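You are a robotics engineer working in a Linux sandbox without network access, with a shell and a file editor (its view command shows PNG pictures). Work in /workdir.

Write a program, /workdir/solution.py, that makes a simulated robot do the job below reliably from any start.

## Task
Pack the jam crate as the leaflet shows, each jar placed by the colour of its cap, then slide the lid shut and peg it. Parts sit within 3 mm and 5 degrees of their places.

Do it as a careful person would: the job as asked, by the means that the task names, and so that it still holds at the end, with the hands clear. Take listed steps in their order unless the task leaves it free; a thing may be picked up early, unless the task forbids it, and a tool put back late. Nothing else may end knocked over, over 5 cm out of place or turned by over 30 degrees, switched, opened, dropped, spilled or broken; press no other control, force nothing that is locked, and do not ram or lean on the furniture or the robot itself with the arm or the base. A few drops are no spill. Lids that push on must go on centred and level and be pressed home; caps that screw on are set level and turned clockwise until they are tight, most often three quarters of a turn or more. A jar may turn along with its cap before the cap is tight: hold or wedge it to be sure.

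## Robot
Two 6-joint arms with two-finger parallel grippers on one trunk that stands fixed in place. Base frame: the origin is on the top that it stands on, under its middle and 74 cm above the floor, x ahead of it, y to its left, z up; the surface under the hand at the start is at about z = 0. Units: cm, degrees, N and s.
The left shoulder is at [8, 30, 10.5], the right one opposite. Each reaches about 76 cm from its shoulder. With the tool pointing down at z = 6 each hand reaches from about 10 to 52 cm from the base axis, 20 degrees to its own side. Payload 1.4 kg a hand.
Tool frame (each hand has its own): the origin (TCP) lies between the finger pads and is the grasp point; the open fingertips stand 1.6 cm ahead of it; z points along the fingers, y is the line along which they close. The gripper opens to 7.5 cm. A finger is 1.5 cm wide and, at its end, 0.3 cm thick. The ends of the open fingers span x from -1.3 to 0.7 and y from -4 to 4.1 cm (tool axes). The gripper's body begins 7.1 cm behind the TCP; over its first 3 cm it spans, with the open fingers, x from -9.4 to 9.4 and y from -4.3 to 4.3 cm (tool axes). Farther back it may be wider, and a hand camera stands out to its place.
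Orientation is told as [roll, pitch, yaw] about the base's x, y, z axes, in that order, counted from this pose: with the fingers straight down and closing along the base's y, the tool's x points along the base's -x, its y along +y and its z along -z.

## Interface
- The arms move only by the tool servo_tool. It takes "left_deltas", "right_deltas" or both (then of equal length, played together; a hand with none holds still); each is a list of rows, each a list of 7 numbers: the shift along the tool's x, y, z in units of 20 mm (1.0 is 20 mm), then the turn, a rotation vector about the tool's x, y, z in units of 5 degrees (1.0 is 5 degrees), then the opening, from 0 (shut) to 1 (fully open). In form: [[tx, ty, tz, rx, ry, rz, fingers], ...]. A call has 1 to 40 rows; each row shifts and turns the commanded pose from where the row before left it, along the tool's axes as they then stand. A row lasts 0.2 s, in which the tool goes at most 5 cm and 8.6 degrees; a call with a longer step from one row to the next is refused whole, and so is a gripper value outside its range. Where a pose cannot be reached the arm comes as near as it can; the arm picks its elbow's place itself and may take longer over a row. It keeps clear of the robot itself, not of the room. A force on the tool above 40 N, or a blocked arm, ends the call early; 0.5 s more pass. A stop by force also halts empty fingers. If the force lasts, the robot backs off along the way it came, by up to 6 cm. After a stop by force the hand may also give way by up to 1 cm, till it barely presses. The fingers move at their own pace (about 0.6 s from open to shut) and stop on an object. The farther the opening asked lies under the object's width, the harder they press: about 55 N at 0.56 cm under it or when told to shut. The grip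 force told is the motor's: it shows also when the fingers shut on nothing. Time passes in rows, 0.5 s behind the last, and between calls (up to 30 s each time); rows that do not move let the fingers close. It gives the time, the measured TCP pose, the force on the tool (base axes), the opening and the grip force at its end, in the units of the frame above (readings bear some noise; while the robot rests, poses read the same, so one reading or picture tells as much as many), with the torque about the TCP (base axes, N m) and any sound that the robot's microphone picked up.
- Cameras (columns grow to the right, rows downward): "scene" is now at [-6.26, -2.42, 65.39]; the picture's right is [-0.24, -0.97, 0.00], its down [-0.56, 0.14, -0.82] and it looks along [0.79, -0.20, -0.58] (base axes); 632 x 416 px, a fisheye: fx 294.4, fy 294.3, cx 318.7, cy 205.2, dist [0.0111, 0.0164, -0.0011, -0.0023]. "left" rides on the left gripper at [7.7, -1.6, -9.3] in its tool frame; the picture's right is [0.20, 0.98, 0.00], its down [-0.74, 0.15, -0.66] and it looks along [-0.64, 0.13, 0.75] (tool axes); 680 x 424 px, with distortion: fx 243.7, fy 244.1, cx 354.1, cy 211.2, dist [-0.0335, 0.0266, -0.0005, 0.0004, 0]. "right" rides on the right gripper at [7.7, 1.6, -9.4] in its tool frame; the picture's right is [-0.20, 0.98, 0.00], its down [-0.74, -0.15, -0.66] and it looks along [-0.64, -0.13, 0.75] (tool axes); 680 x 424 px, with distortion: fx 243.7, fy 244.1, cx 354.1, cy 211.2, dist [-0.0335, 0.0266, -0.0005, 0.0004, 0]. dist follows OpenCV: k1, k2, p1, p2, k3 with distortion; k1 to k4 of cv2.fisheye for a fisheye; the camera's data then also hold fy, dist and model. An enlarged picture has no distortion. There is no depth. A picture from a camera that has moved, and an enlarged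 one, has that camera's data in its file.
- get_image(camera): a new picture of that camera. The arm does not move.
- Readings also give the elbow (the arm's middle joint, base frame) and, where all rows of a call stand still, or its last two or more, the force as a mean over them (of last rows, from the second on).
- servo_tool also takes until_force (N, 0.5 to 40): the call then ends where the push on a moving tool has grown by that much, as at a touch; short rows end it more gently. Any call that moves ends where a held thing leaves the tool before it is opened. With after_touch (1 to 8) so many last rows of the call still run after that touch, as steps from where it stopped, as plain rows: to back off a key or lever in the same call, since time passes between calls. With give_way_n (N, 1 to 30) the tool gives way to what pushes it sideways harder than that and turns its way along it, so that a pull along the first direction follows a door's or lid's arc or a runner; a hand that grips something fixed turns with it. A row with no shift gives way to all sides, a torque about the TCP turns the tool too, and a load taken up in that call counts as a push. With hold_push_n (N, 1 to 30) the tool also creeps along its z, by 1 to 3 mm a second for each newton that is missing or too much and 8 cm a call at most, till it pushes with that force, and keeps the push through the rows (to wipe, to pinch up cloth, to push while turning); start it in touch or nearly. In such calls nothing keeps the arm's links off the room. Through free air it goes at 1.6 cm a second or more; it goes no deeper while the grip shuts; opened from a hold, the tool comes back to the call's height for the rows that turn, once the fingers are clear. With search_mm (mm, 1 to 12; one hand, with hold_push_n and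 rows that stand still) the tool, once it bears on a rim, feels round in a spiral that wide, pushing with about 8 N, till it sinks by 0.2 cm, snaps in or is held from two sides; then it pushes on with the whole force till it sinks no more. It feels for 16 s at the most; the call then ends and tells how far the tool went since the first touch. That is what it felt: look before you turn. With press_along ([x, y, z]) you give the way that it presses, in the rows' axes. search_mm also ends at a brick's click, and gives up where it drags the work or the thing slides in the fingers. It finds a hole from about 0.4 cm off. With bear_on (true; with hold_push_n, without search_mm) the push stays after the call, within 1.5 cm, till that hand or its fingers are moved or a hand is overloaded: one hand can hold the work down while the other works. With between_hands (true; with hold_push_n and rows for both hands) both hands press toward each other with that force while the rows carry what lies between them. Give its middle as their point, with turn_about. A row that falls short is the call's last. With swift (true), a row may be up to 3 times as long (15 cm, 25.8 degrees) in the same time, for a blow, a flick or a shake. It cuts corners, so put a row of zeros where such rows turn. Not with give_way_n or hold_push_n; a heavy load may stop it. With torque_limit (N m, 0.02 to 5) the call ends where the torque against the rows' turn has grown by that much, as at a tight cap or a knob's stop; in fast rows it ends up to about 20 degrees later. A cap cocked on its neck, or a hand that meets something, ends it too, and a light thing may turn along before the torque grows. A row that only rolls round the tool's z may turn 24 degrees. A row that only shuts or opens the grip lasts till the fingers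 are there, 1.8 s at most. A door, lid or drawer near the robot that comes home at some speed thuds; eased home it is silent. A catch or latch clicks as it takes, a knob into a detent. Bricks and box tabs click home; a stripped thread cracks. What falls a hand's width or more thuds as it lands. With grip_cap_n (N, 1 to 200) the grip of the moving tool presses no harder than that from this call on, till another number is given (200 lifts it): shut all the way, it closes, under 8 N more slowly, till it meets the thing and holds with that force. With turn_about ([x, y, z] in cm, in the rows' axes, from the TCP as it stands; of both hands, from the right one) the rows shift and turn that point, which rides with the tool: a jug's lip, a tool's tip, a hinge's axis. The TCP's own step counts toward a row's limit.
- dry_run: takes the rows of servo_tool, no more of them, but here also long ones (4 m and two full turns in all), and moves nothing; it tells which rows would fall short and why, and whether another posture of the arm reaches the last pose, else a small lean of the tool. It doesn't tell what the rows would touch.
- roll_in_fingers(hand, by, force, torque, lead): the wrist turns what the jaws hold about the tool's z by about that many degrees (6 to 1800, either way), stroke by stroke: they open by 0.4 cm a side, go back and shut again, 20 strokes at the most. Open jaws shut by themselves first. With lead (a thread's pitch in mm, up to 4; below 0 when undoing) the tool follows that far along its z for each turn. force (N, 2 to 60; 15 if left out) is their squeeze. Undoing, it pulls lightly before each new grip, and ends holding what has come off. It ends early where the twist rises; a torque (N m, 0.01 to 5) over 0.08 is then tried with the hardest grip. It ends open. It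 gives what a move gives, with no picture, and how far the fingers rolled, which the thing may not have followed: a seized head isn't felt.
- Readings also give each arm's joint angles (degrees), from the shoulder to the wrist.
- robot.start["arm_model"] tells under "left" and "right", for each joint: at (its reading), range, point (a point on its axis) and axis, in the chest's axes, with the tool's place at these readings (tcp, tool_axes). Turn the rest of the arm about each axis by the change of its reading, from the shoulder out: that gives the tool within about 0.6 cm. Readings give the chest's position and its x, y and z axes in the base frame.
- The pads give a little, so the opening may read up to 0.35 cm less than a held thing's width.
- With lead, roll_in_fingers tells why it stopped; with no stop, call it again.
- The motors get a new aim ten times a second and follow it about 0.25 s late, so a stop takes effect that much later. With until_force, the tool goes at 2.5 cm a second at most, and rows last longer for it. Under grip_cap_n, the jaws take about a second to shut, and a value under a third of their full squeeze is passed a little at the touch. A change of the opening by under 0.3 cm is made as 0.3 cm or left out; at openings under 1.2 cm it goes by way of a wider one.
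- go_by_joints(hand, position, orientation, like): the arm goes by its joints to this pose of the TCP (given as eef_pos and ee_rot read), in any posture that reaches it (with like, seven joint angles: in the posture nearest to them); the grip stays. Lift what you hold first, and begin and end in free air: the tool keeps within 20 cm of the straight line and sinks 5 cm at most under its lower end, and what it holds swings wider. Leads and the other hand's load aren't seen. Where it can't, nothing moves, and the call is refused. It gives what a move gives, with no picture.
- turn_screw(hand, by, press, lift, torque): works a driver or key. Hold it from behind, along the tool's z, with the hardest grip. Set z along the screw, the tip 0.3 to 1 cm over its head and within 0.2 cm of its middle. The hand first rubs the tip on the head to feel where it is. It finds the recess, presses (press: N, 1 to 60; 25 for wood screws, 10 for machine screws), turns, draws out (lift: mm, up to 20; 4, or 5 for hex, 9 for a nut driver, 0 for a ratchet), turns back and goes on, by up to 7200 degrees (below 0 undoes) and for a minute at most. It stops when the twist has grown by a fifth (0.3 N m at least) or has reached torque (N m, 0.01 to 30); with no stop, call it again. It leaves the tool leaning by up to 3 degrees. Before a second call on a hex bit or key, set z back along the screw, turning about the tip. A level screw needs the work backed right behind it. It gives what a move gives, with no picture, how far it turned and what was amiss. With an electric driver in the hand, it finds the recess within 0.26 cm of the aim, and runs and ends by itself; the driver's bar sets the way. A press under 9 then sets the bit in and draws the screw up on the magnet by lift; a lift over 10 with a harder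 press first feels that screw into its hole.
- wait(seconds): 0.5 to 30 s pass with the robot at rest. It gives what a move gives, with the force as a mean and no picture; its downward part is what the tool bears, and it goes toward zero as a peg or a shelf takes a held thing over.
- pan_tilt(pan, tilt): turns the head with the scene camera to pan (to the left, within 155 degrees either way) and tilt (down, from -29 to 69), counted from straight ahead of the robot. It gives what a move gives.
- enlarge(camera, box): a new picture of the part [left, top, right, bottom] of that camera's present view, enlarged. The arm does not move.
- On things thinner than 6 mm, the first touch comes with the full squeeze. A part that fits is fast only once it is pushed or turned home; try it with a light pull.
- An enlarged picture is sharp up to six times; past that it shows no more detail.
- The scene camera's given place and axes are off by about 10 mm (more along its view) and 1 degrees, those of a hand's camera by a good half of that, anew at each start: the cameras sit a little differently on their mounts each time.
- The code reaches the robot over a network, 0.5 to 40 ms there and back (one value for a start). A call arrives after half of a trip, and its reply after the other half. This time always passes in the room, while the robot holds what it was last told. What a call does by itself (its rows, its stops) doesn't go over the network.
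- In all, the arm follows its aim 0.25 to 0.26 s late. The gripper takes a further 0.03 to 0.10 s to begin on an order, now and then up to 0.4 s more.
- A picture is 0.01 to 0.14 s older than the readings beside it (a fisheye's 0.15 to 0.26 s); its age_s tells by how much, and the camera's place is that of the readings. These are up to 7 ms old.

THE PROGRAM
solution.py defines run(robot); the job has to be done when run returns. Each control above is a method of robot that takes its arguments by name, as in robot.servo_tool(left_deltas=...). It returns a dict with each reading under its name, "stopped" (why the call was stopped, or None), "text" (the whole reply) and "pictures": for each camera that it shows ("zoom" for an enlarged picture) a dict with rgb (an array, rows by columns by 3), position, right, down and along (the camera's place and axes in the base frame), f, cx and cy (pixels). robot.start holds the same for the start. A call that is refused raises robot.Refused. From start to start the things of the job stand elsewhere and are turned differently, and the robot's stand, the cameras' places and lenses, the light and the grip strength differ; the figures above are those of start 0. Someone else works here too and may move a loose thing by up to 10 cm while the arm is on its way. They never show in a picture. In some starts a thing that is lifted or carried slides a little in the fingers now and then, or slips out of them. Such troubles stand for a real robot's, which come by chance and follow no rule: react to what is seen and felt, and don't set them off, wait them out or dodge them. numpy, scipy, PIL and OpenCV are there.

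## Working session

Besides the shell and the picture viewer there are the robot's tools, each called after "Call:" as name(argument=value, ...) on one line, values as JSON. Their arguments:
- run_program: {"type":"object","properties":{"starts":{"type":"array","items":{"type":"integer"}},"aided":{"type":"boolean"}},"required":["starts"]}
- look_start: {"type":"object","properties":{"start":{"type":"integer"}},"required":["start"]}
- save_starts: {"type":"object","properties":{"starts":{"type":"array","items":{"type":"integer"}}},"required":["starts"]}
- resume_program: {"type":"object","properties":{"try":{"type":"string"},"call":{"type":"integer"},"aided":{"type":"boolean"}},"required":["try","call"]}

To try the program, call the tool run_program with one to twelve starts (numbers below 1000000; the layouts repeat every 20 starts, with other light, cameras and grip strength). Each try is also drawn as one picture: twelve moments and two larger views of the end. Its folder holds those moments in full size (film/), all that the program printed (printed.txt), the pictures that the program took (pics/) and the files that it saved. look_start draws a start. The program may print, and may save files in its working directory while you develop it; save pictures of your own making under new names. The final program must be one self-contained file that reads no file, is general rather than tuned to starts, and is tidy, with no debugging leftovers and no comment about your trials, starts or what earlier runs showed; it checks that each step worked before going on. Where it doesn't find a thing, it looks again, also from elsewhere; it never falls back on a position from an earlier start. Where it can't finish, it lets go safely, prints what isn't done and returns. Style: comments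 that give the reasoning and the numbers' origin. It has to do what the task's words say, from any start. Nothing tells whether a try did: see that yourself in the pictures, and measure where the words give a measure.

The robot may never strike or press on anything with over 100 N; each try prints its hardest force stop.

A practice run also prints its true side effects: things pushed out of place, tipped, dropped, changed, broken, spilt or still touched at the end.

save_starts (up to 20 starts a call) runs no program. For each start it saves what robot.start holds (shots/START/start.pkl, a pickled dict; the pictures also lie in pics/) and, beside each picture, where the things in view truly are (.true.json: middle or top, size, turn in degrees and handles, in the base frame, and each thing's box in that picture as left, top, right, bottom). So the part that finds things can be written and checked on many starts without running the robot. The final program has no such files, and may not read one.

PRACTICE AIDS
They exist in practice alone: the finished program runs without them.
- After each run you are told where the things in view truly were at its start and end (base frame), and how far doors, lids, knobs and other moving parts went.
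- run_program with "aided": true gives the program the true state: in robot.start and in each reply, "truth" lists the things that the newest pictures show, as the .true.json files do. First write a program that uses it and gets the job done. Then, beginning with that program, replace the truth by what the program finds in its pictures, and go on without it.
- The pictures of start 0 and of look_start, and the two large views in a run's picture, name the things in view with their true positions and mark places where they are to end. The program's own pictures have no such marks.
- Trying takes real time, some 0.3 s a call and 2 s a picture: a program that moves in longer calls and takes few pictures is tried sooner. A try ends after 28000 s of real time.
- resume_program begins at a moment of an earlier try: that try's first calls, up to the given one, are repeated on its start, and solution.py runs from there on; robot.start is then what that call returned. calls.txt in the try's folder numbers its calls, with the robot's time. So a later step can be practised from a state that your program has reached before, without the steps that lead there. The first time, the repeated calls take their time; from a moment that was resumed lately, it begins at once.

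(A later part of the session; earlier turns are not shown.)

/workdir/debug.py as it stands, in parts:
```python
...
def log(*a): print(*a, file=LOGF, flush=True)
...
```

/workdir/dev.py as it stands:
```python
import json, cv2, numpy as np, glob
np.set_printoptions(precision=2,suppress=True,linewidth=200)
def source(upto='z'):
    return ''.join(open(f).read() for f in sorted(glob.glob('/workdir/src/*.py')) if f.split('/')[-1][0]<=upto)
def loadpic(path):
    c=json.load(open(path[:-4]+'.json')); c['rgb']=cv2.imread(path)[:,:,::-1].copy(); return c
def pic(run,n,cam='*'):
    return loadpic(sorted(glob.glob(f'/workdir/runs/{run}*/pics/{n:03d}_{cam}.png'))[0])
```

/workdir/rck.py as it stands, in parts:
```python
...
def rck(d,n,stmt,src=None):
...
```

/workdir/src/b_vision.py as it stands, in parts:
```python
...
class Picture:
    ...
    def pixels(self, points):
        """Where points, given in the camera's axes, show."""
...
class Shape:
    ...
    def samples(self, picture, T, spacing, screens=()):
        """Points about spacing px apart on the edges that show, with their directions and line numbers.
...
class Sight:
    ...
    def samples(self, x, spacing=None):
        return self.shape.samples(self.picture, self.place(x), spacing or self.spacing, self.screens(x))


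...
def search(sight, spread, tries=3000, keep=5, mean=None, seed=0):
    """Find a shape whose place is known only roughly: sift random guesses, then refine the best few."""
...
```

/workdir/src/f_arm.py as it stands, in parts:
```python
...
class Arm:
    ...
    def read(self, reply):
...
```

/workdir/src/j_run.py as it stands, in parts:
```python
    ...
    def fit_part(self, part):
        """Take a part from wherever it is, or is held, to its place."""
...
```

```bash
cd /workdir && cat lg.sh; cat ev.sh; cat rs.sh; cat rck.py; ./lg.sh 022_start41 470 575 | cut -c1-220 | head -170
```

```text
#!/bin/bash
# lg.sh RUN from to : compact log
awk -v a=$2 -v b=$3 '{n=$1+0; if($1 ~ /^[0-9]+$/) cur=n; if(cur>=a && cur<=b) print}' runs/$1*/log.txt | sed -e 's/  */ /g' -e 's/\[ /[/g' -e 's/ \]/]/g' -e 's/ [0-9.]*s$//' -e 's/ ok: world err.*yaw err [-0-9.]*/   ok/' | grep -v '^   ok *$' | cut -c1-170
#!/bin/bash
# ev.sh RUN : notable events of each try
for d in /workdir/runs/$1*; do echo "== $(basename $d)"; grep -h 'PRINT\|MOVED\|STOPPED\|TEXT\|sink False\|real time\|> peer' $d/log.txt | sed -e 's/  */ /g' -e 's/\[ /[/g' -e 's/ \]/]/g' | cut -c1-200 | head -${2:-14}; grep -h 'PROBE.*red\|INSPECT.*red' $d/log.txt | sed -e 's/  */ /g' -e 's/\[ /[/g' -e 's/ \]/]/g' -e 's/PROBE true crate[^|]*/TRUE/' | tail -${3:-2}; done
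#!/bin/bash
# rs.sh RUNDIR N 'python statements using j' : build a resuming solution.py
cd /workdir
printf '\n\ndef run(robot):\n    j = restore(robot, "/workdir/runs/%s", %s)\n    %s\n' "$1" "$2" "$3" > e5.py
cat src/*.py e5.py debug.py > solution.py
"""replay from a checkpoint with the try's own program; collects accepted fits"""
from replay import *
def rck(d,n,stmt,src=None):
    d=os.path.abspath(d); G={}; os.makedirs('/tmp/rp',exist_ok=True); cwd=os.getcwd(); os.chdir('/tmp/rp')
    exec(open(src or d+'/solution.py').read(),G); r=Replay(d,n); S=G['Spy'](r); G['SPY']=S; out=[]; F=G['Fit']; a0=F.accept
    def acc(s): a0(s); out.append((s.thing.name,r.n,r.path,s.pose,s.share,s.count,[(sh.solids,T,m) for sh,T,m in s._screens]))
    r.path=None; F.accept=acc; j=G['restore'](S,d,n); out.clear()
    try: exec(stmt,G,dict(j=j))
    except (EOFError,AssertionError,G['Trouble']) as e: pass
    os.chdir(cwd); return out,G,j
 470 fit peg share 0.92 n 36 odd 1.8 shift [-0.16 0.09 0. 0.17 0.1 0.01]
   ok in crate [38.21 6.66 2.26] true [38.3 6.27 2.3] yaw -90.0 tilt 0
 471 go right [28.19 -35.89 7.47] miss [0.16 0.03 0.02] [0.08 0.2 -0.11] F [1. -0.2 2.8] gap 4.03
 472 fit peg share 0.90 n 44 odd 1.8 shift [-0.04 0.04 -0.13 0.03 0.08 -0.01]
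   ok in crate [38.22 6.67 2.25] true [38.3 6.27 2.3] yaw -90.0 tilt 0
 473 go right [28.2 -35.91 4.47] miss [0.08 0.06 -0.14] [-0. 0.12 0.17] F [0.1 0. 2.4] gap 4.03
 474 go right [28.2 -35.91 4.47] miss [-0.1 0.1 -0.02] [0.06 0.3 0.12] F [0.9 0.8 -2.] gap 4.03
 475 fit peg share 0.87 n 48 odd 3.7 shift [-0.13 0.08 -0.13 0. 0.01 0.]
   ok in crate [38.23 6.68 2.25] true [38.3 6.27 2.3] yaw -90.0 tilt 0
 476 t=630 > lift peg
 477 go right [28.11 -35.79 7.18] miss [0.1 0.04 0.14] [-0.08 -0.26 0.13] F [-0.5 0.7 -2.7] gap 1.44
 478 go right [28.21 -35.75 14.35] miss [0.04 0.01 0.08] [-0.09 -0.27 0.13] F [-3. 0.5 -3.4] gap 1.44
 479 fit peg share 0.93 n 30 odd 5.6 shift [-0.16 0.05 -0.03 0.12 -0.34 -0.04]
   ok in crate [38.11 6.74 12.14] true [38.29 6.37 12.3] yaw -91.0 tilt 2
 479 t=633 > bring peg
 481 fit peg share 1.00 n 32 odd 7.8 shift [-0.26 0.05 -0.15 0.19 0.54 0.01]
   ok in crate [9.87 0.37 12.14] true [10. 0.17 12.2] yaw -72.0 tilt 1
 481 fit crate share 0.95 n 229 odd 4.3 shift [-0.03 0.01 -0.1 0.28 -0.18 0.16]
 482 fit crate share 0.96 n 617 odd 1.0 shift [0. 0.07 -0.06 0.09 -0.06 -0.04]
 483 fit crate share 0.91 n 252 odd 1.0 shift [-0.02 0.01 -0.05 0.09 -0.02 -0.06]
 483 fit lid share 0.99 n 100 odd 3.3 shift [0.01 0.06 -0.03 -0.06 0.29 0.01]
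   ok in crate [0.68 -0.03 8.96] true [0.7 -0.09 9.] yaw -92.0 tilt 0
 483 t=638 > line_up peg 0.06
 484 go right [22.34 -7.28 12.89] miss [0.01 -0.15 0.07] [-0.2 0.18 0.15] F [2.8 0.6 0.8] gap 1.44
 485 fit peg share 0.96 n 31 odd 2.6 shift [-0.14 0.02 -0.12 0.1 0.08 0.01]
   ok in crate [9.88 0. 10.68] true [10.1 -0.12 10.8] yaw -72.0 tilt 0
 485 fit crate share 0.91 n 231 odd 3.1 shift [-0.07 -0.04 -0.03 0.02 -0.17 -0.07]
 486 fit crate share 0.96 n 618 odd 1.0 shift [0.02 0.07 -0.06 0.09 -0.06 -0.02]
 487 go right [22.34 -7.3 12.9] miss [0. -0.14 0.04] [-0.34 0.15 0.19] F [0.4 -0.8 1.3] gap 1.44
 488 go right [22.34 -7.3 12.9] miss [0. -0.14 0.04] [-0.34 0.15 0.19] F [1.1 -0.9 0.8] gap 1.44
 489 go right [22.34 -7.3 12.9] miss [-0.01 -0.14 0.04] [-0.34 0.15 0.19] F [1.2 -0.2 0.6] gap 1.44
 490 go right [22.34 -7.3 12.9] miss [0. -0.14 -0.07] [-0.24 0.16 0.09] F [2.8 1.7 3.6] gap 1.44
 line_up None offset [0.1 -0. 2.33 -0.15 -0.24 0.09] height 2.33
 490 t=646 > sink peg 1.95 
 491 go right [22.34 -7.3 11.85] miss [-0.06 -0.18 0.47] [-0.24 0.16 -0.] F [3.7 2.2 7.2] gap 1.44
 493 go right [22.34 -7.3 11.85] miss [-0.08 -0.1 0.09] [0.15 -0.33 0.19] F [1. -0.7 1.5] gap 1.44
 sink True offset [0.03 -0.05 1.44 0.33 0.16 0.19] height 1.44
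 493 t=654 > sink peg 1.45 
 494 go right [22.34 -7.36 11.35] miss [0.05 -0.12 0.46] [0.34 0.04 -0.1] F [1.2 2.6 7.7] gap 1.44
 496 go right [22.34 -7.36 11.35] miss [0.08 -0.09 0.48] [0.33 -0.55 0.05] F [-0.5 -1.9 4.1] gap 1.44
 498 go right [22.34 -7.36 11.35] miss [0.03 -0.18 0.45] [-0.17 -0.08 0.06] F [1. 0.1 6.2] gap 1.44
 500 go right [22.34 -7.36 11.35] miss [0.01 -0.05 0.47] [0.22 -0.46 0.18] F [-0.3 -1.2 5.5] gap 1.44
 sink False offset [0.04 0.05 1.32 0.46 0.24 0.18] height 1.32
500 PRINT Trouble: the peg does not find the sill's hole
 500 t=678 > recover
 501 go right [22.35 -7.41 14.3] miss [-0.01 -0.23 0.26] [-0.22 0.04 0.02] F [-1.7 -1.8 -3.5] gap 1.44
 502 fit peg share 0.98 n 32 odd 3.5 shift [-0.25 0.04 -0.16 -0.02 0.76 0.]
   ok in crate [10.05 0.04 12.28] true [10.21 -0.22 12.4] yaw -72.0 tilt 1
 502 t=679 > survey
 503 t=684 > seek crate 
 504 fit crate share 0.96 n 721 odd 0.7 shift [0.01 0.07 -0.07 0.07 -0.03 -0.01]
 504 t=684 > fit_part peg
 504 t=684 > bring peg
 506 fit peg share 0.98 n 34 odd 3.8 shift [-0.22 0.04 -0.17 0.07 0.53 0.02]
   ok in crate [9.75 0.2 12.13] true [10. 0.07 12.3] yaw -72.0 tilt 1
 506 fit crate share 0.96 n 224 odd 2.3 shift [-0.07 -0.02 -0.08 0.17 0.04 0.11]
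 507 fit crate share 0.96 n 618 odd 0.9 shift [0.02 0.07 -0.07 0.08 -0.06 -0.01]
 508 fit crate share 0.92 n 260 odd 1.1 shift [-0.03 -0. -0.05 -0.02 0.05 -0.04]
 508 fit lid share 0.96 n 113 odd 6.2 shift [0.43 0.06 0.01 0.04 0.12 -0.04]
   ok in crate [1.09 0. 8.95] true [1.1 -0.08 9.] yaw -92.0 tilt 0
 508 t=691 > line_up peg 0.06
 509 go right [22.33 -7.74 12.94] miss [0.11 -0.04 0.2] [0.18 -0.35 -0.01] F [2. 1.8 2.5] gap 1.44
 510 fit peg share 0.98 n 34 odd 2.8 shift [-0.17 0.03 -0.15 0.09 0.05 -0.01]
   ok in crate [10.15 0.13 10.81] true [10.4 -0.02 10.9] yaw -73.0 tilt 0
 510 fit crate share 0.87 n 223 odd 2.5 shift [-0.02 0.04 -0.03 0.08 -0.21 -0.03]
 510 fit crate share 0.87 n 224 odd 1.8 shift [-0.02 0.04 -0.03 0.07 -0.2 -0.05] LOOSE
 511 fit crate share 0.95 n 628 odd 0.7 shift [0.01 0.06 -0.06 0.08 -0.04 0.01]
 512 go right [22.33 -7.77 12.96] miss [-0.02 -0.12 -0.02] [-0.07 0.14 -0.28] F [2.6 2.8 2.7] gap 1.44
 513 go right [22.33 -7.77 12.96] miss [0. -0.06 0.06] [-0.07 -0.26 0.12] F [-0.9 -2.2 -2.4] gap 1.44
 514 go right [22.33 -7.77 12.96] miss [0.04 -0.07 0.01] [-0.07 -0.06 -0.13] F [0. -0.7 1.3] gap 1.44
 515 go right [22.33 -7.77 12.96] miss [0.07 -0.09 0.02] [-0.07 -0.06 -0.23] F [-0.5 1.3 0.] gap 1.44
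 line_up None offset [0.43 0.08 2.42 0.06 -0.07 -0.23] height 2.42
 515 t=698 > sink peg 1.95 
 516 go right [22.33 -7.77 11.91] miss [-0.02 -0.04 0.43] [0.03 -0.26 0.02] F [3.6 2.4 6.3] gap 1.44
 518 go right [22.33 -7.77 11.91] miss [0.03 0.07 0.09] [0.32 -0.16 -0.14] F [1.5 1.8 1.7] gap 1.44
 sink True offset [0.24 0.04 1.44 0.15 0.32 -0.14] height 1.44
 518 t=708 > sink peg 1.45 
 519 go right [22.34 -7.43 11.41] miss [-0.03 -0.16 0.44] [-0.06 -0.51 -0.35] F [-1.5 -3.3 2.7] gap 1.44
 521 go right [22.34 -7.43 11.41] miss [0.07 0.14 0.35] [0.42 -0.43 -0.1] F [4.4 3.3 4.2] gap 1.44
 523 go right [22.34 -7.43 11.41] miss [0.1 0.04 0.42] [0.22 -0.64 -0.06] F [1.2 -1.8 3.8] gap 1.44
 525 go right [22.34 -7.43 11.41] miss [0.1 -0.03 0.41] [0.32 -0.55 -0.03] F [-1. -2. 0.] gap 1.44
 sink False offset [0.01 0.14 1.26 0.55 0.33 -0.03] height 1.27
525 PRINT Trouble: the peg does not find the sill's hole
 525 t=732 > recover
 526 go right [22.44 -7.46 14.36] miss [0.13 -0.09 0.14] [0.09 -0.31 -0.17] F [-1.8 -2.2 -3.6] gap 1.44
 527 fit peg share 0.98 n 34 odd 1.6 shift [-0.17 0.03 -0.12 0.25 0.44 -0.02]
   ok in crate [9.87 0.28 12.15] true [10.1 -0.02 12.3] yaw -73.0 tilt 1
 527 t=733 > survey
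 528 t=738 > seek crate 
 529 fit crate share 0.95 n 732 odd 0.6 shift [0. 0.06 -0.07 0.07 0.01 0.01]
 529 t=738 > fit_part peg
 529 t=738 > bring peg
 531 fit peg share 1.00 n 33 odd 1.6 shift [-0.16 0.02 -0.13 0. 0.11 -0.01]
   ok in crate [9.79 0.07 12.09] true [10.1 -0.02 12.3] yaw -73.0 tilt 0
 531 fit crate share 0.95 n 199 odd 2.7 shift [-0.06 -0.06 -0.09 0.07 -0.15 0.19]
 532 fit crate share 0.95 n 622 odd 0.8 shift [0.02 0.07 -0.06 0.07 -0.04 -0.05]
 533 fit crate share 0.87 n 231 odd 0.9 shift [-0.03 0.01 -0.04 0.05 -0.07 -0.03]
 533 fit crate share 0.87 n 231 odd 0.8 shift [-0.03 0.01 -0.05 0.06 -0.06 -0.04] LOOSE
 533 fit lid share 0.96 n 109 odd 6.3 shift [0.04 0.07 -0.02 0.02 0.24 0.21]
   ok in crate [1.14 0.02 8.95] true [1.1 0.02 9.] yaw -91.0 tilt 0
 533 t=744 > line_up peg 0.06
 534 go right [22.33 -7.86 13.] miss [0.03 -0.23 0.02] [0.24 -0.23 -0.06] F [1.8 4. 1.] gap 1.44
 535 fit peg share 1.00 n 33 odd 0.7 shift [-0.08 0.02 -0.09 -0.01 -0.17 -0.01]
   ok in crate [10.4 0.05 10.63] true [10.61 -0.21 10.8] yaw -73.0 tilt 0
 535 fit crate share 0.89 n 218 odd 11.9 shift [0.04 0.19 -0.01 0.03 -0.07 -0.36]
 535 fit crate share 0.88 n 217 odd 0.4 shift [0.04 0.21 -0.01 0.08 -0.05 -0.46] LOOSE
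 536 fit crate share 0.95 n 633 odd 0.7 shift [0.02 0.04 -0.06 0.06 -0.07 -0.01]
 537 go right [22.34 -7.89 13.01] miss [-0.06 -0.09 -0.11] [-0.18 -0.03 0.15] F [-2.8 -3.8 -3.5] gap 1.44
 538 go right [22.34 -7.89 13.01] miss [0.11 0.04 0.14] [0.21 -0.32 0.09] F [-1.6 -1. -1.9] gap 1.44
 539 go right [22.34 -7.89 13.01] miss [0.08 -0.1 -0.] [0.01 -0.14 0.03] F [0. 2.8 1.6] gap 1.44
 540 go right [22.34 -7.89 13.01] miss [0.08 0.04 -0.01] [-0.09 -0.13 0.12] F [-3.9 -4.4 -4.2] gap 1.44
 line_up None offset [0.35 0.08 2.39 0.13 -0.09 0.12] height 2.39
 540 t=752 > sink peg 1.95 
 541 go right [22.34 -7.89 11.96] miss [-0.02 -0.03 0.4] [0.4 -0.32 -0.01] F [1.2 1.8 5.] gap 1.44
 543 go right [22.34 -7.89 11.96] miss [0.03 -0.04 0.35] [-0. -0.24 0.09] F [2.6 3. 7.4] gap 1.44
 545 go right [22.34 -7.89 11.96] miss [-0.01 0.04 0.09] [0.29 -0.04 0.05] F [-0.2 -0.3 1.6] gap 1.44
 sink True offset [0.33 -0.01 1.45 0.04 0.29 0.05] height 1.45
 545 t=768 > sink peg 1.45 
 546 go right [22.35 -7.5 11.46] miss [-0.1 -0.23 0.36] [-0.2 -0.31 0.05] F [-1. -4.5 2.3] gap 1.44
 548 go right [22.35 -7.5 11.46] miss [-0.01 0.22 0.04] [0.77 -0.21 0.22] F [1. 0.1 1.5] gap 1.44
 sink True offset [-0.28 -0. 0.9 0.19 0.78 0.22] height 0.90
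 548 t=777 > seat peg
 549 go right [22.35 -7.5 10.46] miss [0.14 0.16 0.14] [0.57 -0.41 0.05] F [0.5 0.3 1.4] gap 1.44
 seat None offset [-0.22 0.15 0. 0.3 0.68 -0.02] height 0.01
 550 t=780 > let_go peg
 552 go right [22.51 -7.35 13.11] miss [-0.05 -0.12 -0.] [0.18 -0.11 -0.03] F [-1.1 1.3 -3.4] gap 4.03
 553 go right [22.46 -7.47 16.] miss [0.08 -0.17 0.02] [0.09 -0.12 -0.23] F [-4.5 -2.5 -3.3] gap 4.03
 554 fit crate share 0.86 n 234 odd 1.0 shift [0.04 0.13 -0.03 0.06 -0.12 -0.2]
 554 fit crate share 0.86 n 234 odd 0.6 shift [0.04 0.13 -0.03 0.06 -0.12 -0.2] LOOSE
 554 fit peg share 0.95 n 28 odd 1.2 shift [-0.06 0.05 -0.12 -0.41 -0.34 0.02]
   ok in crate [9.8 0.04 8.24] true [9.8 -0.03 8.3] yaw -74.0 tilt 0
 554 t=783 > inspect 
 556 fit crate share 0.95 n 734 odd 1.5 shift [-0.01 -0.06 -0.06 0.05 -0.06 0.15]
 556 fit peg share 0.98 n 56 odd 3.2 shift [0.08 0.07 0.12 0.99 -0.4 0.02]
   ok in crate [9.83 -0.02 8.45] true [9.8 -0.03 8.3] yaw -74.0 tilt 0
556 INSPECT | peg [0.04 0.01] 0.74
556 PROBE true crate [21.9, 2.6] -91.0 | peg [0. -0.03 0.07]
 556 t=788 > fit_part peg
 556 t=788 > grasp peg
 558 fit crate share 0.93 n 218 odd 2.7 shift [0.03 -0.05 -0.09 0.02 -0.21 0.22]
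 558 fit peg share 0.88 n 33 odd 2.4 shift [-0. 0.09 -0.2 -0.08 0. 0.02]
   ok in crate [9.85 0.04 8.31] true [9.8 -0.03 8.3] yaw -74.0 tilt 0
 559 go right [22.44 -7.37 13.52] miss [0.02 -0.07 0.09] [0.11 -0.14 0.07] F [2.1 2.7 2.3] gap 4.03
 560 fit crate share 0.89 n 224 odd 1.9 shift [-0.03 0.06 -0.04 0.18 -0.1 -0.1]
 560 fit crate share 0.89 n 224 odd 1.2 shift [-0.04 0.06 -0.04 0.18 -0.09 -0.12] LOOSE
 560 fit peg share 0.86 n 31 odd 1.8 shift [-0.04 0.03 -0.13 -0.01 -0.11 0.]
   ok in crate [9.85 0.05 8.29] true [9.8 -0.03 8.3] yaw -74.0 tilt 0
 561 go right [22.46 -7.37 10.49] miss [0.01 0.11 -0.06] [0. -0.07 -0.17] F [0.8 -0.9 2.] gap 4.03
 562 fit peg share 0.93 n 32 odd 2.7 shift [-0.11 -0.05 -0.08 -0.07 -0.08 0.]
   ok in crate [9.85 0.05 8.29] true [9.8 -0.03 8.3] yaw -74.0 tilt 0
 563 t=799 > seat peg
 564 go right [22.43 -7.25 10.2] miss [0.12 -0.1 0.2] [-0.18 -0.18 -0.17] F [-1.4 1.5 5.4] gap 1.44
 seat None offset [0.12 0.15 0.08 0.18 -0.08 -0.27] height 0.09
 565 t=801 > let_go peg
 567 go right [22.58 -7.39 12.93] miss [0.05 0.01 0.01] [-0.02 -0.11 -0.12] F [0.9 4.1 -0.5] gap 3.95
 568 go right [22.63 -7.38 16.] miss [0.04 0.04 -0.01] [0.09 -0.12 -0.02] F [-2.7 -2.9 -3.] gap 3.95
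 569 fit crate share 0.87 n 240 odd 1.6 shift [0.06 0.09 -0.06 0.11 -0.15 -0.15]
 569 fit crate share 0.87 n 240 odd 1.2 shift [0.06 0.09 -0.06 0.11 -0.15 -0.15] LOOSE
 569 fit peg share 0.88 n 29 odd 0.6 shift [-0.04 0.04 -0.09 -0.29 -0.08 0.02]
   ok in crate [9.81 0.03 8.25] true [9.8 -0.03 8.3] yaw -75.0 tilt 0
 569 t=804 > inspect 
 571 fit crate share 0.96 n 736 odd 1.8 shift [-0.03 -0.03 -0.08 0.07 -0.09 0.12]
 571 fit peg share 0.98 n 56 odd 2.4 shift [0.09 0.04 0.09 0.52 -0.56 0.01]
   ok in crate [9.83 -0.01 8.38] true [9.8 -0.03 8.3] yaw -75.0 tilt 0
571 INSPECT | peg [0.05 0.] 0.54
571 PROBE true crate [21.9, 2.6] -91.0 | peg [0. -0.03 0.07]
571 PRINT Not done: lid
real time 1643
```

```bash
cd /workdir; ls runs/022_start41 | head -30
```

```text
calls.txt
ck_030.pkl
ck_045.pkl
ck_059.pkl
ck_081.pkl
ck_091.pkl
ck_110.pkl
ck_124.pkl
ck_144.pkl
ck_146.pkl
ck_160.pkl
ck_188.pkl
ck_200.pkl
ck_232.pkl
ck_242.pkl
ck_266.pkl
ck_276.pkl
ck_301.pkl
ck_311.pkl
ck_338.pkl
ck_349.pkl
ck_374.pkl
ck_376.pkl
ck_399.pkl
ck_401.pkl
ck_424.pkl
ck_426.pkl
ck_436.pkl
ck_466.pkl
ck_468.pkl
```

```bash
cd /workdir && for d in runs/022_*; do echo == $d; awk '/> fit_part peg/{f=1} f' $d/log.txt | sed -e 's/  */ /g' -e 's/\[ /[/g' -e 's/ \]/]/g' -e 's/ok: world err.*yaw err [-0-9.]*//' | awk '/> line_up peg/{g=1} g' | grep -A1 'fit peg\|sink [TF]\|go right' | grep -v '^--' | awk '/fit peg/{printf "%s", $0; getline; print $0; next} /> sink/{s=1; next} /go right/{if(s){print "   ", $8,$9,$10, "F", $15,$16,$17}; next} /sink [TF]/{print; s=0}' | head -9 | cut -c1-200; done
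```

```text
== runs/022_start33
 443 fit peg share 0.90 n 25 odd 4.6 shift [-0.2 0.02 -0.16 -0.18 0.31 -0.01] 0.2s  in crate [9.95 0.02 10.7] true [10.1 0. 10.8] yaw -70.0 tilt 0
 sink True offset [0.04 -0.04 1.39 0.02 0.12 -0.29] height 1.39
    [0.01 -0.06 0.51] F [-0.5 0.9 7.4]
    [0.01 0.12 0.12] F [-3.3 -3.3 -1.3]
 sink True offset [-0.14 0.03 0.98 0.21 0.32 -0.03] height 0.98
 460 fit peg share 0.97 n 23 odd 1.1 shift [-0.07 0.02 -0.12 -0.32 -0.65 0.01] 0.1s  in crate [9.79 0.02 8.26] true [9.8 0. 8.3] yaw -70.0 tilt 0
 462 fit peg share 0.96 n 44 odd 0.9 shift [0.06 -0.01 0.02 -0.4 -0.04 -0.] 0.1s  in crate [9.84 0. 8.27] true [9.8 0. 8.3] yaw -70.0 tilt 0
== runs/022_start37
 468 fit peg share 0.97 n 30 odd 4.7 shift [-0.19 0.03 -0.16 0.09 0.02 -0.01] 0.2s  in crate [9.73 -0.02 10.66] true [9.71 -0.23 10.6] yaw -71.0 tilt 0
 sink True offset [-0.09 -0.11 1.47 -0.11 0.04 0.06] height 1.47
    [-0.02 0.05 0.48] F [1.4 2.6 6.4]
    [-0.01 0.1 -0.01] F [1.8 2.4 2.1]
 sink True offset [-0.1 -0.01 0.84 -0.01 0.02 0.22] height 0.84
 483 fit peg share 0.94 n 30 odd 1.4 shift [-0.1 0.03 -0.08 0.05 -0.33 0.01] 0.1s  in crate [9.79 0.01 8.31] true [9.8 -0.03 8.3] yaw -71.0 tilt 0
 485 fit peg share 0.93 n 45 odd 0.4 shift [0.02 -0.02 0.05 -0.3 -0.43 -0.] 0.1s  in crate [9.8 0.01 8.25] true [9.8 -0.03 8.3] yaw -71.0 tilt 0
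== runs/022_start38
 518 fit peg share 0.97 n 28 odd 4.0 shift [-0.18 0.03 -0.15 -0.14 0.02 -0.] 0.2s  in crate [9.71 -0.07 10.73] true [9.81 -0.06 10.7] yaw -52.0 tilt 0
 sink True offset [-0.12 -0.01 1.35 0.09 -0.14 0.05] height 1.35
    [0.03 0.04 0.04] F [1.9 2.5 2.1]
 sink True offset [-0.05 0.04 0.89 0.19 0.17 0.32] height 0.89
 528 fit peg share 0.95 n 27 odd 1.6 shift [-0.11 0.01 -0.08 0.18 -0.36 0.] 0.1s  in crate [9.79 -0.01 8.31] true [9.8 0.04 8.3] yaw -52.0 tilt 0
 530 fit peg share 0.97 n 44 odd 0.4 shift [0.04 -0.03 0.04 0.06 -0.21 -0.01] 0.1s  in crate [9.82 -0.01 8.24] true [9.8 0.04 8.3] yaw -52.0 tilt 0
== runs/022_start39
 423 fit peg share 0.98 n 31 odd 3.3 shift [-0.15 0.02 -0.14 -0.05 -0.15 -0.01] 0.3s  in crate [9.53 -0.07 10.73] true [9.6 -0.1 10.7] yaw -70.0 tilt 0
 sink True offset [-0.11 0.08 1.45 0.09 0.27 -0.02] height 1.45
    [0.04 0.06 0.22] F [1. 2.1 1.7]
 sink True offset [-0.08 0.06 1.08 0.18 0.37 0.05] height 1.08
 434 fit peg share 0.89 n 28 odd 1.6 shift [-0.11 0.02 -0.13 0.15 -0.03 0.] 0.1s  in crate [9.8 -0.01 8.27] true [9.8 0. 8.3] yaw -70.0 tilt 0
 436 fit peg share 0.98 n 46 odd 1.1 shift [0.07 -0.02 0.04 -0.09 -0.28 -0.01] 0.1s  in crate [9.84 -0.01 8.27] true [9.8 0. 8.3] yaw -70.0 tilt 0
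== runs/022_start40
 555 fit peg share 0.91 n 28 odd 6.0 shift [-0.24 0.04 -0.19 -0.12 0.09 0.01] 0.2s  in crate [9.84 0.06 10.63] true [10. 0.17 10.7] yaw -71.0 tilt 0
 sink True offset [-0.11 0.05 1.25 -0.08 0.27 -0.03] height 1.25
    [0.08 0.09 0.06] F [1.2 1.4 3.1]
 sink True offset [-0.1 0.09 0.91 0.21 0.07 0.08] height 0.91
 570 fit peg share 0.90 n 27 odd 1.7 shift [-0.08 0.05 -0.14 -0.11 -0.65 0.02] 0.1s  in crate [9.8 0.02 8.26] true [9.8 0.17 8.3] yaw -71.0 tilt 0
 572 fit peg share 0.97 n 56 odd 3.3 shift [0.08 0.06 0.1 0.98 -0.74 0.01] 0.1s  in crate [9.82 -0.03 8.41] true [9.8 0.17 8.3] yaw -71.0 tilt 0
== runs/022_start41
 485 fit peg share 0.96 n 31 odd 2.6 shift [-0.14 0.02 -0.12 0.1 0.08 0.01] 0.2s  in crate [9.88 0. 10.68] true [10.1 -0.12 10.8] yaw -72.0 tilt 0
 sink True offset [0.03 -0.05 1.44 0.33 0.16 0.19] height 1.44
    [0.05 -0.12 0.46] F [1.2 2.6 7.7]
    [0.08 -0.09 0.48] F [-0.5 -1.9 4.1]
    [0.03 -0.18 0.45] F [1. 0.1 6.2]
    [0.01 -0.05 0.47] F [-0.3 -1.2 5.5]
 sink False offset [0.04 0.05 1.32 0.46 0.24 0.18] height 1.32
 502 fit peg share 0.98 n 32 odd 3.5 shift [-0.25 0.04 -0.16 -0.02 0.76 0.] 0.2s  in crate [10.05 0.04 12.28] true [10.21 -0.22 12.4] yaw -72.0 tilt 1
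 506 fit peg share 0.98 n 34 odd 3.8 shift [-0.22 0.04 -0.17 0.07 0.53 0.02] 0.2s  in crate [9.75 0.2 12.13] true [10. 0.07 12.3] yaw -72.0 tilt 1
== runs/022_start42
 480 fit peg share 0.99 n 28 odd 1.4 shift [-0.1 0.01 -0.1 -0.13 -0.1 -0.] 0.2s  in crate [9.84 0.14 10.67] true [10. 0.07 10.8] yaw -70.0 tilt 0
 sink True offset [-0.08 0.04 1.31 0.13 0.17 0.22] height 1.31
    [0.03 0.05 0.04] F [1.2 1.2 2.9]
 sink True offset [-0.06 0.04 0.89 0.14 0.17 0.22] height 0.89
 490 fit peg share 0.97 n 26 odd 1.1 shift [-0.04 0.01 -0.21 -0.23 -0.62 0.] 0.1s  in crate [9.8 0.01 8.14] true [9.9 -0.03 8.3] yaw -70.0 tilt 0
 492 fit peg share 0.97 n 45 odd 1.5 shift [0.09 -0.03 0.08 -0.03 -0.24 -0.01] 0.1s  in crate [9.85 -0.01 8.27] true [9.9 -0.03 8.3] yaw -70.0 tilt 0
== runs/022_start43
 435 fit peg share 0.97 n 31 odd 7.2 shift [-0.24 0.03 -0.19 -0.03 0.05 0.01] 0.7s  in crate [9.49 -0. 10.67] true [9.7 0.1 10.6] yaw -70.0 tilt 1
 sink True offset [-0.1 0.15 1.43 0.03 0.02 -0.13] height 1.43
    [0.11 0.03 0.24] F [2.1 2.9 2.]
 sink True offset [-0.04 0.12 1.09 0.12 0.12 -0.16] height 1.09
 448 fit peg share 0.95 n 30 odd 1.1 shift [-0.09 0.02 -0.13 -0.04 -0.36 0.01] 0.1s  in crate [9.8 0. 8.27] true [9.8 0. 8.3] yaw -70.0 tilt 0
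 450 fit peg share 0.95 n 55 odd 1.9 shift [0.07 0.05 0.05 0.67 -0.39 0.01] 0.1s  in crate [9.83 -0.02 8.35] true [9.8 0. 8.3] yaw -70.0 tilt 0
== runs/022_start44
 460 fit peg share 0.99 n 32 odd 2.1 shift [-0.13 0.01 -0.12 0.01 0.06 -0.01] 0.3s  in crate [9.73 0.03 10.61] true [9.8 0.03 10.7] yaw -69.0 tilt 0
 sink True offset [-0.14 -0.02 1.52 0.04 0.1 0.02] height 1.52
    [0.08 0.05 0.28] F [0.4 2. 3.2]
 sink True offset [-0.06 0.11 1.13 0.34 0.17 0.25] height 1.14
 471 fit peg share 0.94 n 28 odd 1.4 shift [-0.08 -0.01 -0.13 0.12 -0.7 -0.01] 0.1s  in crate [9.79 -0.02 8.27] true [9.7 -0.07 8.3] yaw -69.0 tilt 0
 473 fit peg share 0.98 n 45 odd 0.3 shift [0.03 -0.01 -0.01 -0.21 -0.25 -0.] 0.2s  in crate [9.81 0. 8.22] true [9.7 -0.07 8.3] yaw -69.0 tilt 0
== runs/022_start45
 447 fit peg share 0.94 n 31 odd 1.3 shift [-0.1 0.01 -0.09 -0.09 0.08 -0.02] 0.2s  in crate [9.68 -0.02 10.67] true [9.8 -0.03 10.7] yaw -71.0 tilt 0
 sink True offset [-0.09 -0.03 1.47 0.02 -0.1 0.01] height 1.47
    [0.07 0.02 0.22] F [1.4 2. 1.7]
 sink True offset [-0.02 0.07 1.07 0.01 0.01 0.2] height 1.07
 456 fit peg share 0.92 n 29 odd 1.1 shift [-0.09 -0.01 -0.02 0.05 -0.48 -0.01] 0.1s  in crate [9.79 -0.01 8.36] true [9.8 -0.03 8.3] yaw -71.0 tilt 0
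 458 fit peg share 0.97 n 46 odd 0.2 shift [0.01 -0.01 0.01 -0.08 -0.4 -0.] 0.3s  in crate [9.8 0. 8.22] true [9.8 -0.03 8.3] yaw -71.0 tilt 0
== runs/022_start46
 464 fit peg share 1.00 n 23 odd 3.0 shift [-0.16 0.02 -0.13 0.1 0.48 -0.02] 0.2s  in crate [9.86 0.03 10.67] true [9.9 -0.13 10.8] yaw -73.0 tilt 1
 sink True offset [-0.02 0.07 1.38 0.04 0.19 0.] height 1.38
    [-0.03 0.05 0.04] F [0. -1.5 1.4]
 sink True offset [-0.07 -0.04 0.89 -0.16 0.25 0.06] height 0.89
 477 fit peg share 0.98 n 24 odd 0.9 shift [-0.05 0.02 -0.15 -0.03 -0.62 0.01] 0.1s  in crate [9.79 0.01 8.21] true [9.8 -0.13 8.3] yaw -73.0 tilt 0
 479 fit peg share 0.98 n 45 odd 1.3 shift [0.08 -0.03 0.06 -0.09 -0.25 -0.01] 0.1s  in crate [9.84 -0. 8.24] true [9.8 -0.13 8.3] yaw -73.0 tilt 0
== runs/022_start47
 431 fit peg share 0.93 n 28 odd 2.0 shift [-0.12 0.01 -0.12 0.06 0.03 -0.] 0.5s  in crate [9.78 0.01 10.53] true [9.9 -0.15 10.6] yaw -69.0 tilt 1
 sink True offset [-0.07 -0.07 1.3 -0.17 0.11 -0.01] height 1.30
    [0.09 0.07 0.05] F [0.9 0.9 1.]
 sink True offset [-0.07 0.11 0.9 0.22 0.12 -0.12] height 0.90
 448 fit peg share 0.94 n 26 odd 1.3 shift [-0.09 -0.01 -0.15 -0.06 -0.56 -0.01] 0.2s  in crate [9.79 -0.02 8.25] true [9.8 -0.04 8.3] yaw -69.0 tilt 0
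 450 fit peg share 0.97 n 45 odd 1.5 shift [0.08 -0.04 0.05 -0.08 -0.45 -0.01] 0.1s  in crate [9.84 -0.01 8.24] true [9.8 -0.04 8.3] yaw -69.0 tilt 0
```

```bash
cd /workdir && cat replay.py rp.py ed.py; grep -n "fit_part peg" runs/022_*/log.txt | head -20
```

```text
"""Replay a recorded try with the very same program; dumps accepted fits. usage: replay.py SOLUTION RUNDIR"""
import sys,pickle,glob,os,numpy as np
from dev import loadpic
class Refused(Exception): pass
class Replay:
    Refused=Refused
    def __init__(s,d,at=0):
        s.start=pickle.load(open(d+'/start.pkl','rb')); s.R=pickle.load(open(d+'/replies.pkl','rb')); s.n=at
        P=[p for p in sorted(glob.glob(d+'/pics/*.png')) if '/000_' not in p]; s.P=dict(zip([i for i,(n,_) in enumerate(s.R) if n in('get_image','enlarge')],P))
    def __getattr__(s,name):
        def call(**kw):
            if s.n>=len(s.R): raise EOFError
            n,r=s.R[s.n]; assert n==name,(s.n,n,name); r=dict(r)
            if s.n in s.P: s.path=s.P[s.n]; r['pictures']={s.path.split('_')[-1][:-4]:loadpic(s.path)}
            s.n+=1; return r
        return call
if __name__=='__main__':
    d=os.path.abspath(sys.argv[2]); src=open(sys.argv[1]).read(); src=src[:src.index('# ---- development aids')]
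    G={}; exec(src,G); r=Replay(d); out=[]; F=G['Fit']; i0,a0=F.__init__,F.accept
    def ini(s,thing,camera,picture,screens,*a,**k): i0(s,thing,camera,picture,screens,*a,**k); s.scr=screens; picture.path=getattr(picture,'path',r.__dict__.get('path'))  ; s.path=picture.path
    def acc(s): a0(s); out.append((s.thing.name,r.n,s.path,s.pose,s.share,s.count,[(sh.solids,T,m) for sh,T,m in s.scr]))
    F.__init__,F.accept=ini,acc
    try: G['run'](r)
    except (EOFError,AssertionError) as e: print('ended',r.n,len(r.R),repr(e))
    pickle.dump(out,open(d+'/fits.pkl','wb')); print(d,len(out),r.n)
"""rp(run, n): replay a try with its own program until the n-th call's picture; returns globals, job, robot, (thing,camera,picture) of the fit there"""
import os,sys
from replay import *
class Stop(BaseException): pass
def rp(run,n,name=None,patch=None):
    d='/workdir/runs/'+run; G={}; os.makedirs('/tmp/rp',exist_ok=True); os.chdir('/tmp/rp'); exec(open(d+'/solution.py').read(),G)
    r=Replay(d); f0=G['Job'].fit; got=[]
    def fit(s,thing,camera,picture,**k):
        if r.n>=n and (name is None or thing.name==name) and not got: got.append((thing,camera,picture)); raise Stop
        return f0(s,thing,camera,picture,**k)
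    G['Job'].fit=fit
    try: G['run'](r)
    except Stop: pass
    G['Job'].fit=f0
    return G,G['JOB'][0],r,got[0]
def draw(G,j,thing,camera,picture,poses,scale=2):
    import cv2
    im=cv2.resize(picture.rgb[:,:,::-1].copy(),None,fx=scale,fy=scale,interpolation=cv2.INTER_CUBIC)
    for T,c in zip(poses,[(255,255,0),(255,0,255),(0,255,0)]):
        P,_,_=thing.shape.samples(picture,T,4,j.screens(camera,thing))
        for u in (picture.pixels(G['carry'](T,P))+.5)*scale-.5: cv2.circle(im,(int(round(u[0])),int(round(u[1]))),1,c,-1)
    return im
def sub(f,old,new):
    f='/workdir/'+f; s=open(f).read(); assert s.count(old)==1,(f,s.count(old),old); open(f,'w').write(s.replace(old,new))
def cut(f,start,end,new):
    """replace from start up to (not including) end"""
    f='/workdir/'+f; s=open(f).read(); i=s.index(start); j=len(s) if end is None else s.index(end,i+1); open(f,'w').write(s[:i]+new+s[j:])
runs/022_start33/log.txt:968: 427 t=580 > fit_part peg
runs/022_start37/log.txt:1023: 451 t=600 > fit_part peg
runs/022_start38/log.txt:1137: 498 t=625 > fit_part peg
runs/022_start39/log.txt:933: 407 t=529 > fit_part peg
runs/022_start40/log.txt:1230: 536 t=672 > fit_part peg
runs/022_start41/log.txt:1091: 468 t=619 > fit_part peg
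runs/022_start41/log.txt:1150: 504 t=684 > fit_part peg
runs/022_start41/log.txt:1195: 529 t=738 > fit_part peg
runs/022_start41/log.txt:1249: 556 t=788 > fit_part peg
runs/022_start42/log.txt:1111: 464 t=621 > fit_part peg
runs/022_start43/log.txt:959: 419 t=564 > fit_part peg
runs/022_start44/log.txt:1023: 442 t=581 > fit_part peg
runs/022_start45/log.txt:961: 431 t=548 > fit_part peg
runs/022_start46/log.txt:1010: 448 t=580 > fit_part peg
runs/022_start47/log.txt:951: 415 t=530 > fit_part peg
```

```bash
cd /workdir && cat > pg1.py <<'E'
from rck import *
import re,cv2
ims=[]
for s in (33,41,43,40,37,45):
    d=f'runs/022_start{s}'; n=int(re.search(r'(\d+) t=\d+ > fit_part peg',open(d+'/log.txt').read()).group(1))
    out,G,j=rck(d,n,'j.fit_part(j.peg)')
    o=[x for x in out if x[0]=='peg'][5]
    p=G['Picture'](loadpic(o[2])); T=o[3]
    c=p.pixels(G['carry'](T,np.array([[0,0,2.]])))[0].astype(int); S=6
    im=cv2.resize(p.rgb[c[1]-45:c[1]+45,c[0]-40:c[0]+40,::-1].copy(),None,fx=S,fy=S,interpolation=cv2.INTER_CUBIC)
    P,_,_=j.peg.shape.samples(p,T,2)
    for u in (p.pixels(G['carry'](T,P))-c+[40,45]+.5)*S-.5: cv2.circle(im,(int(round(u[0])),int(round(u[1]))),1,(255,255,0),-1)
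    ims.append(im)
cv2.imwrite('/workdir/m.png',np.vstack([np.hstack(ims[:3]),np.hstack(ims[3:])]))
E
python3 pg1.py 2>&1 | tail -5
```

```text
(no output)
```

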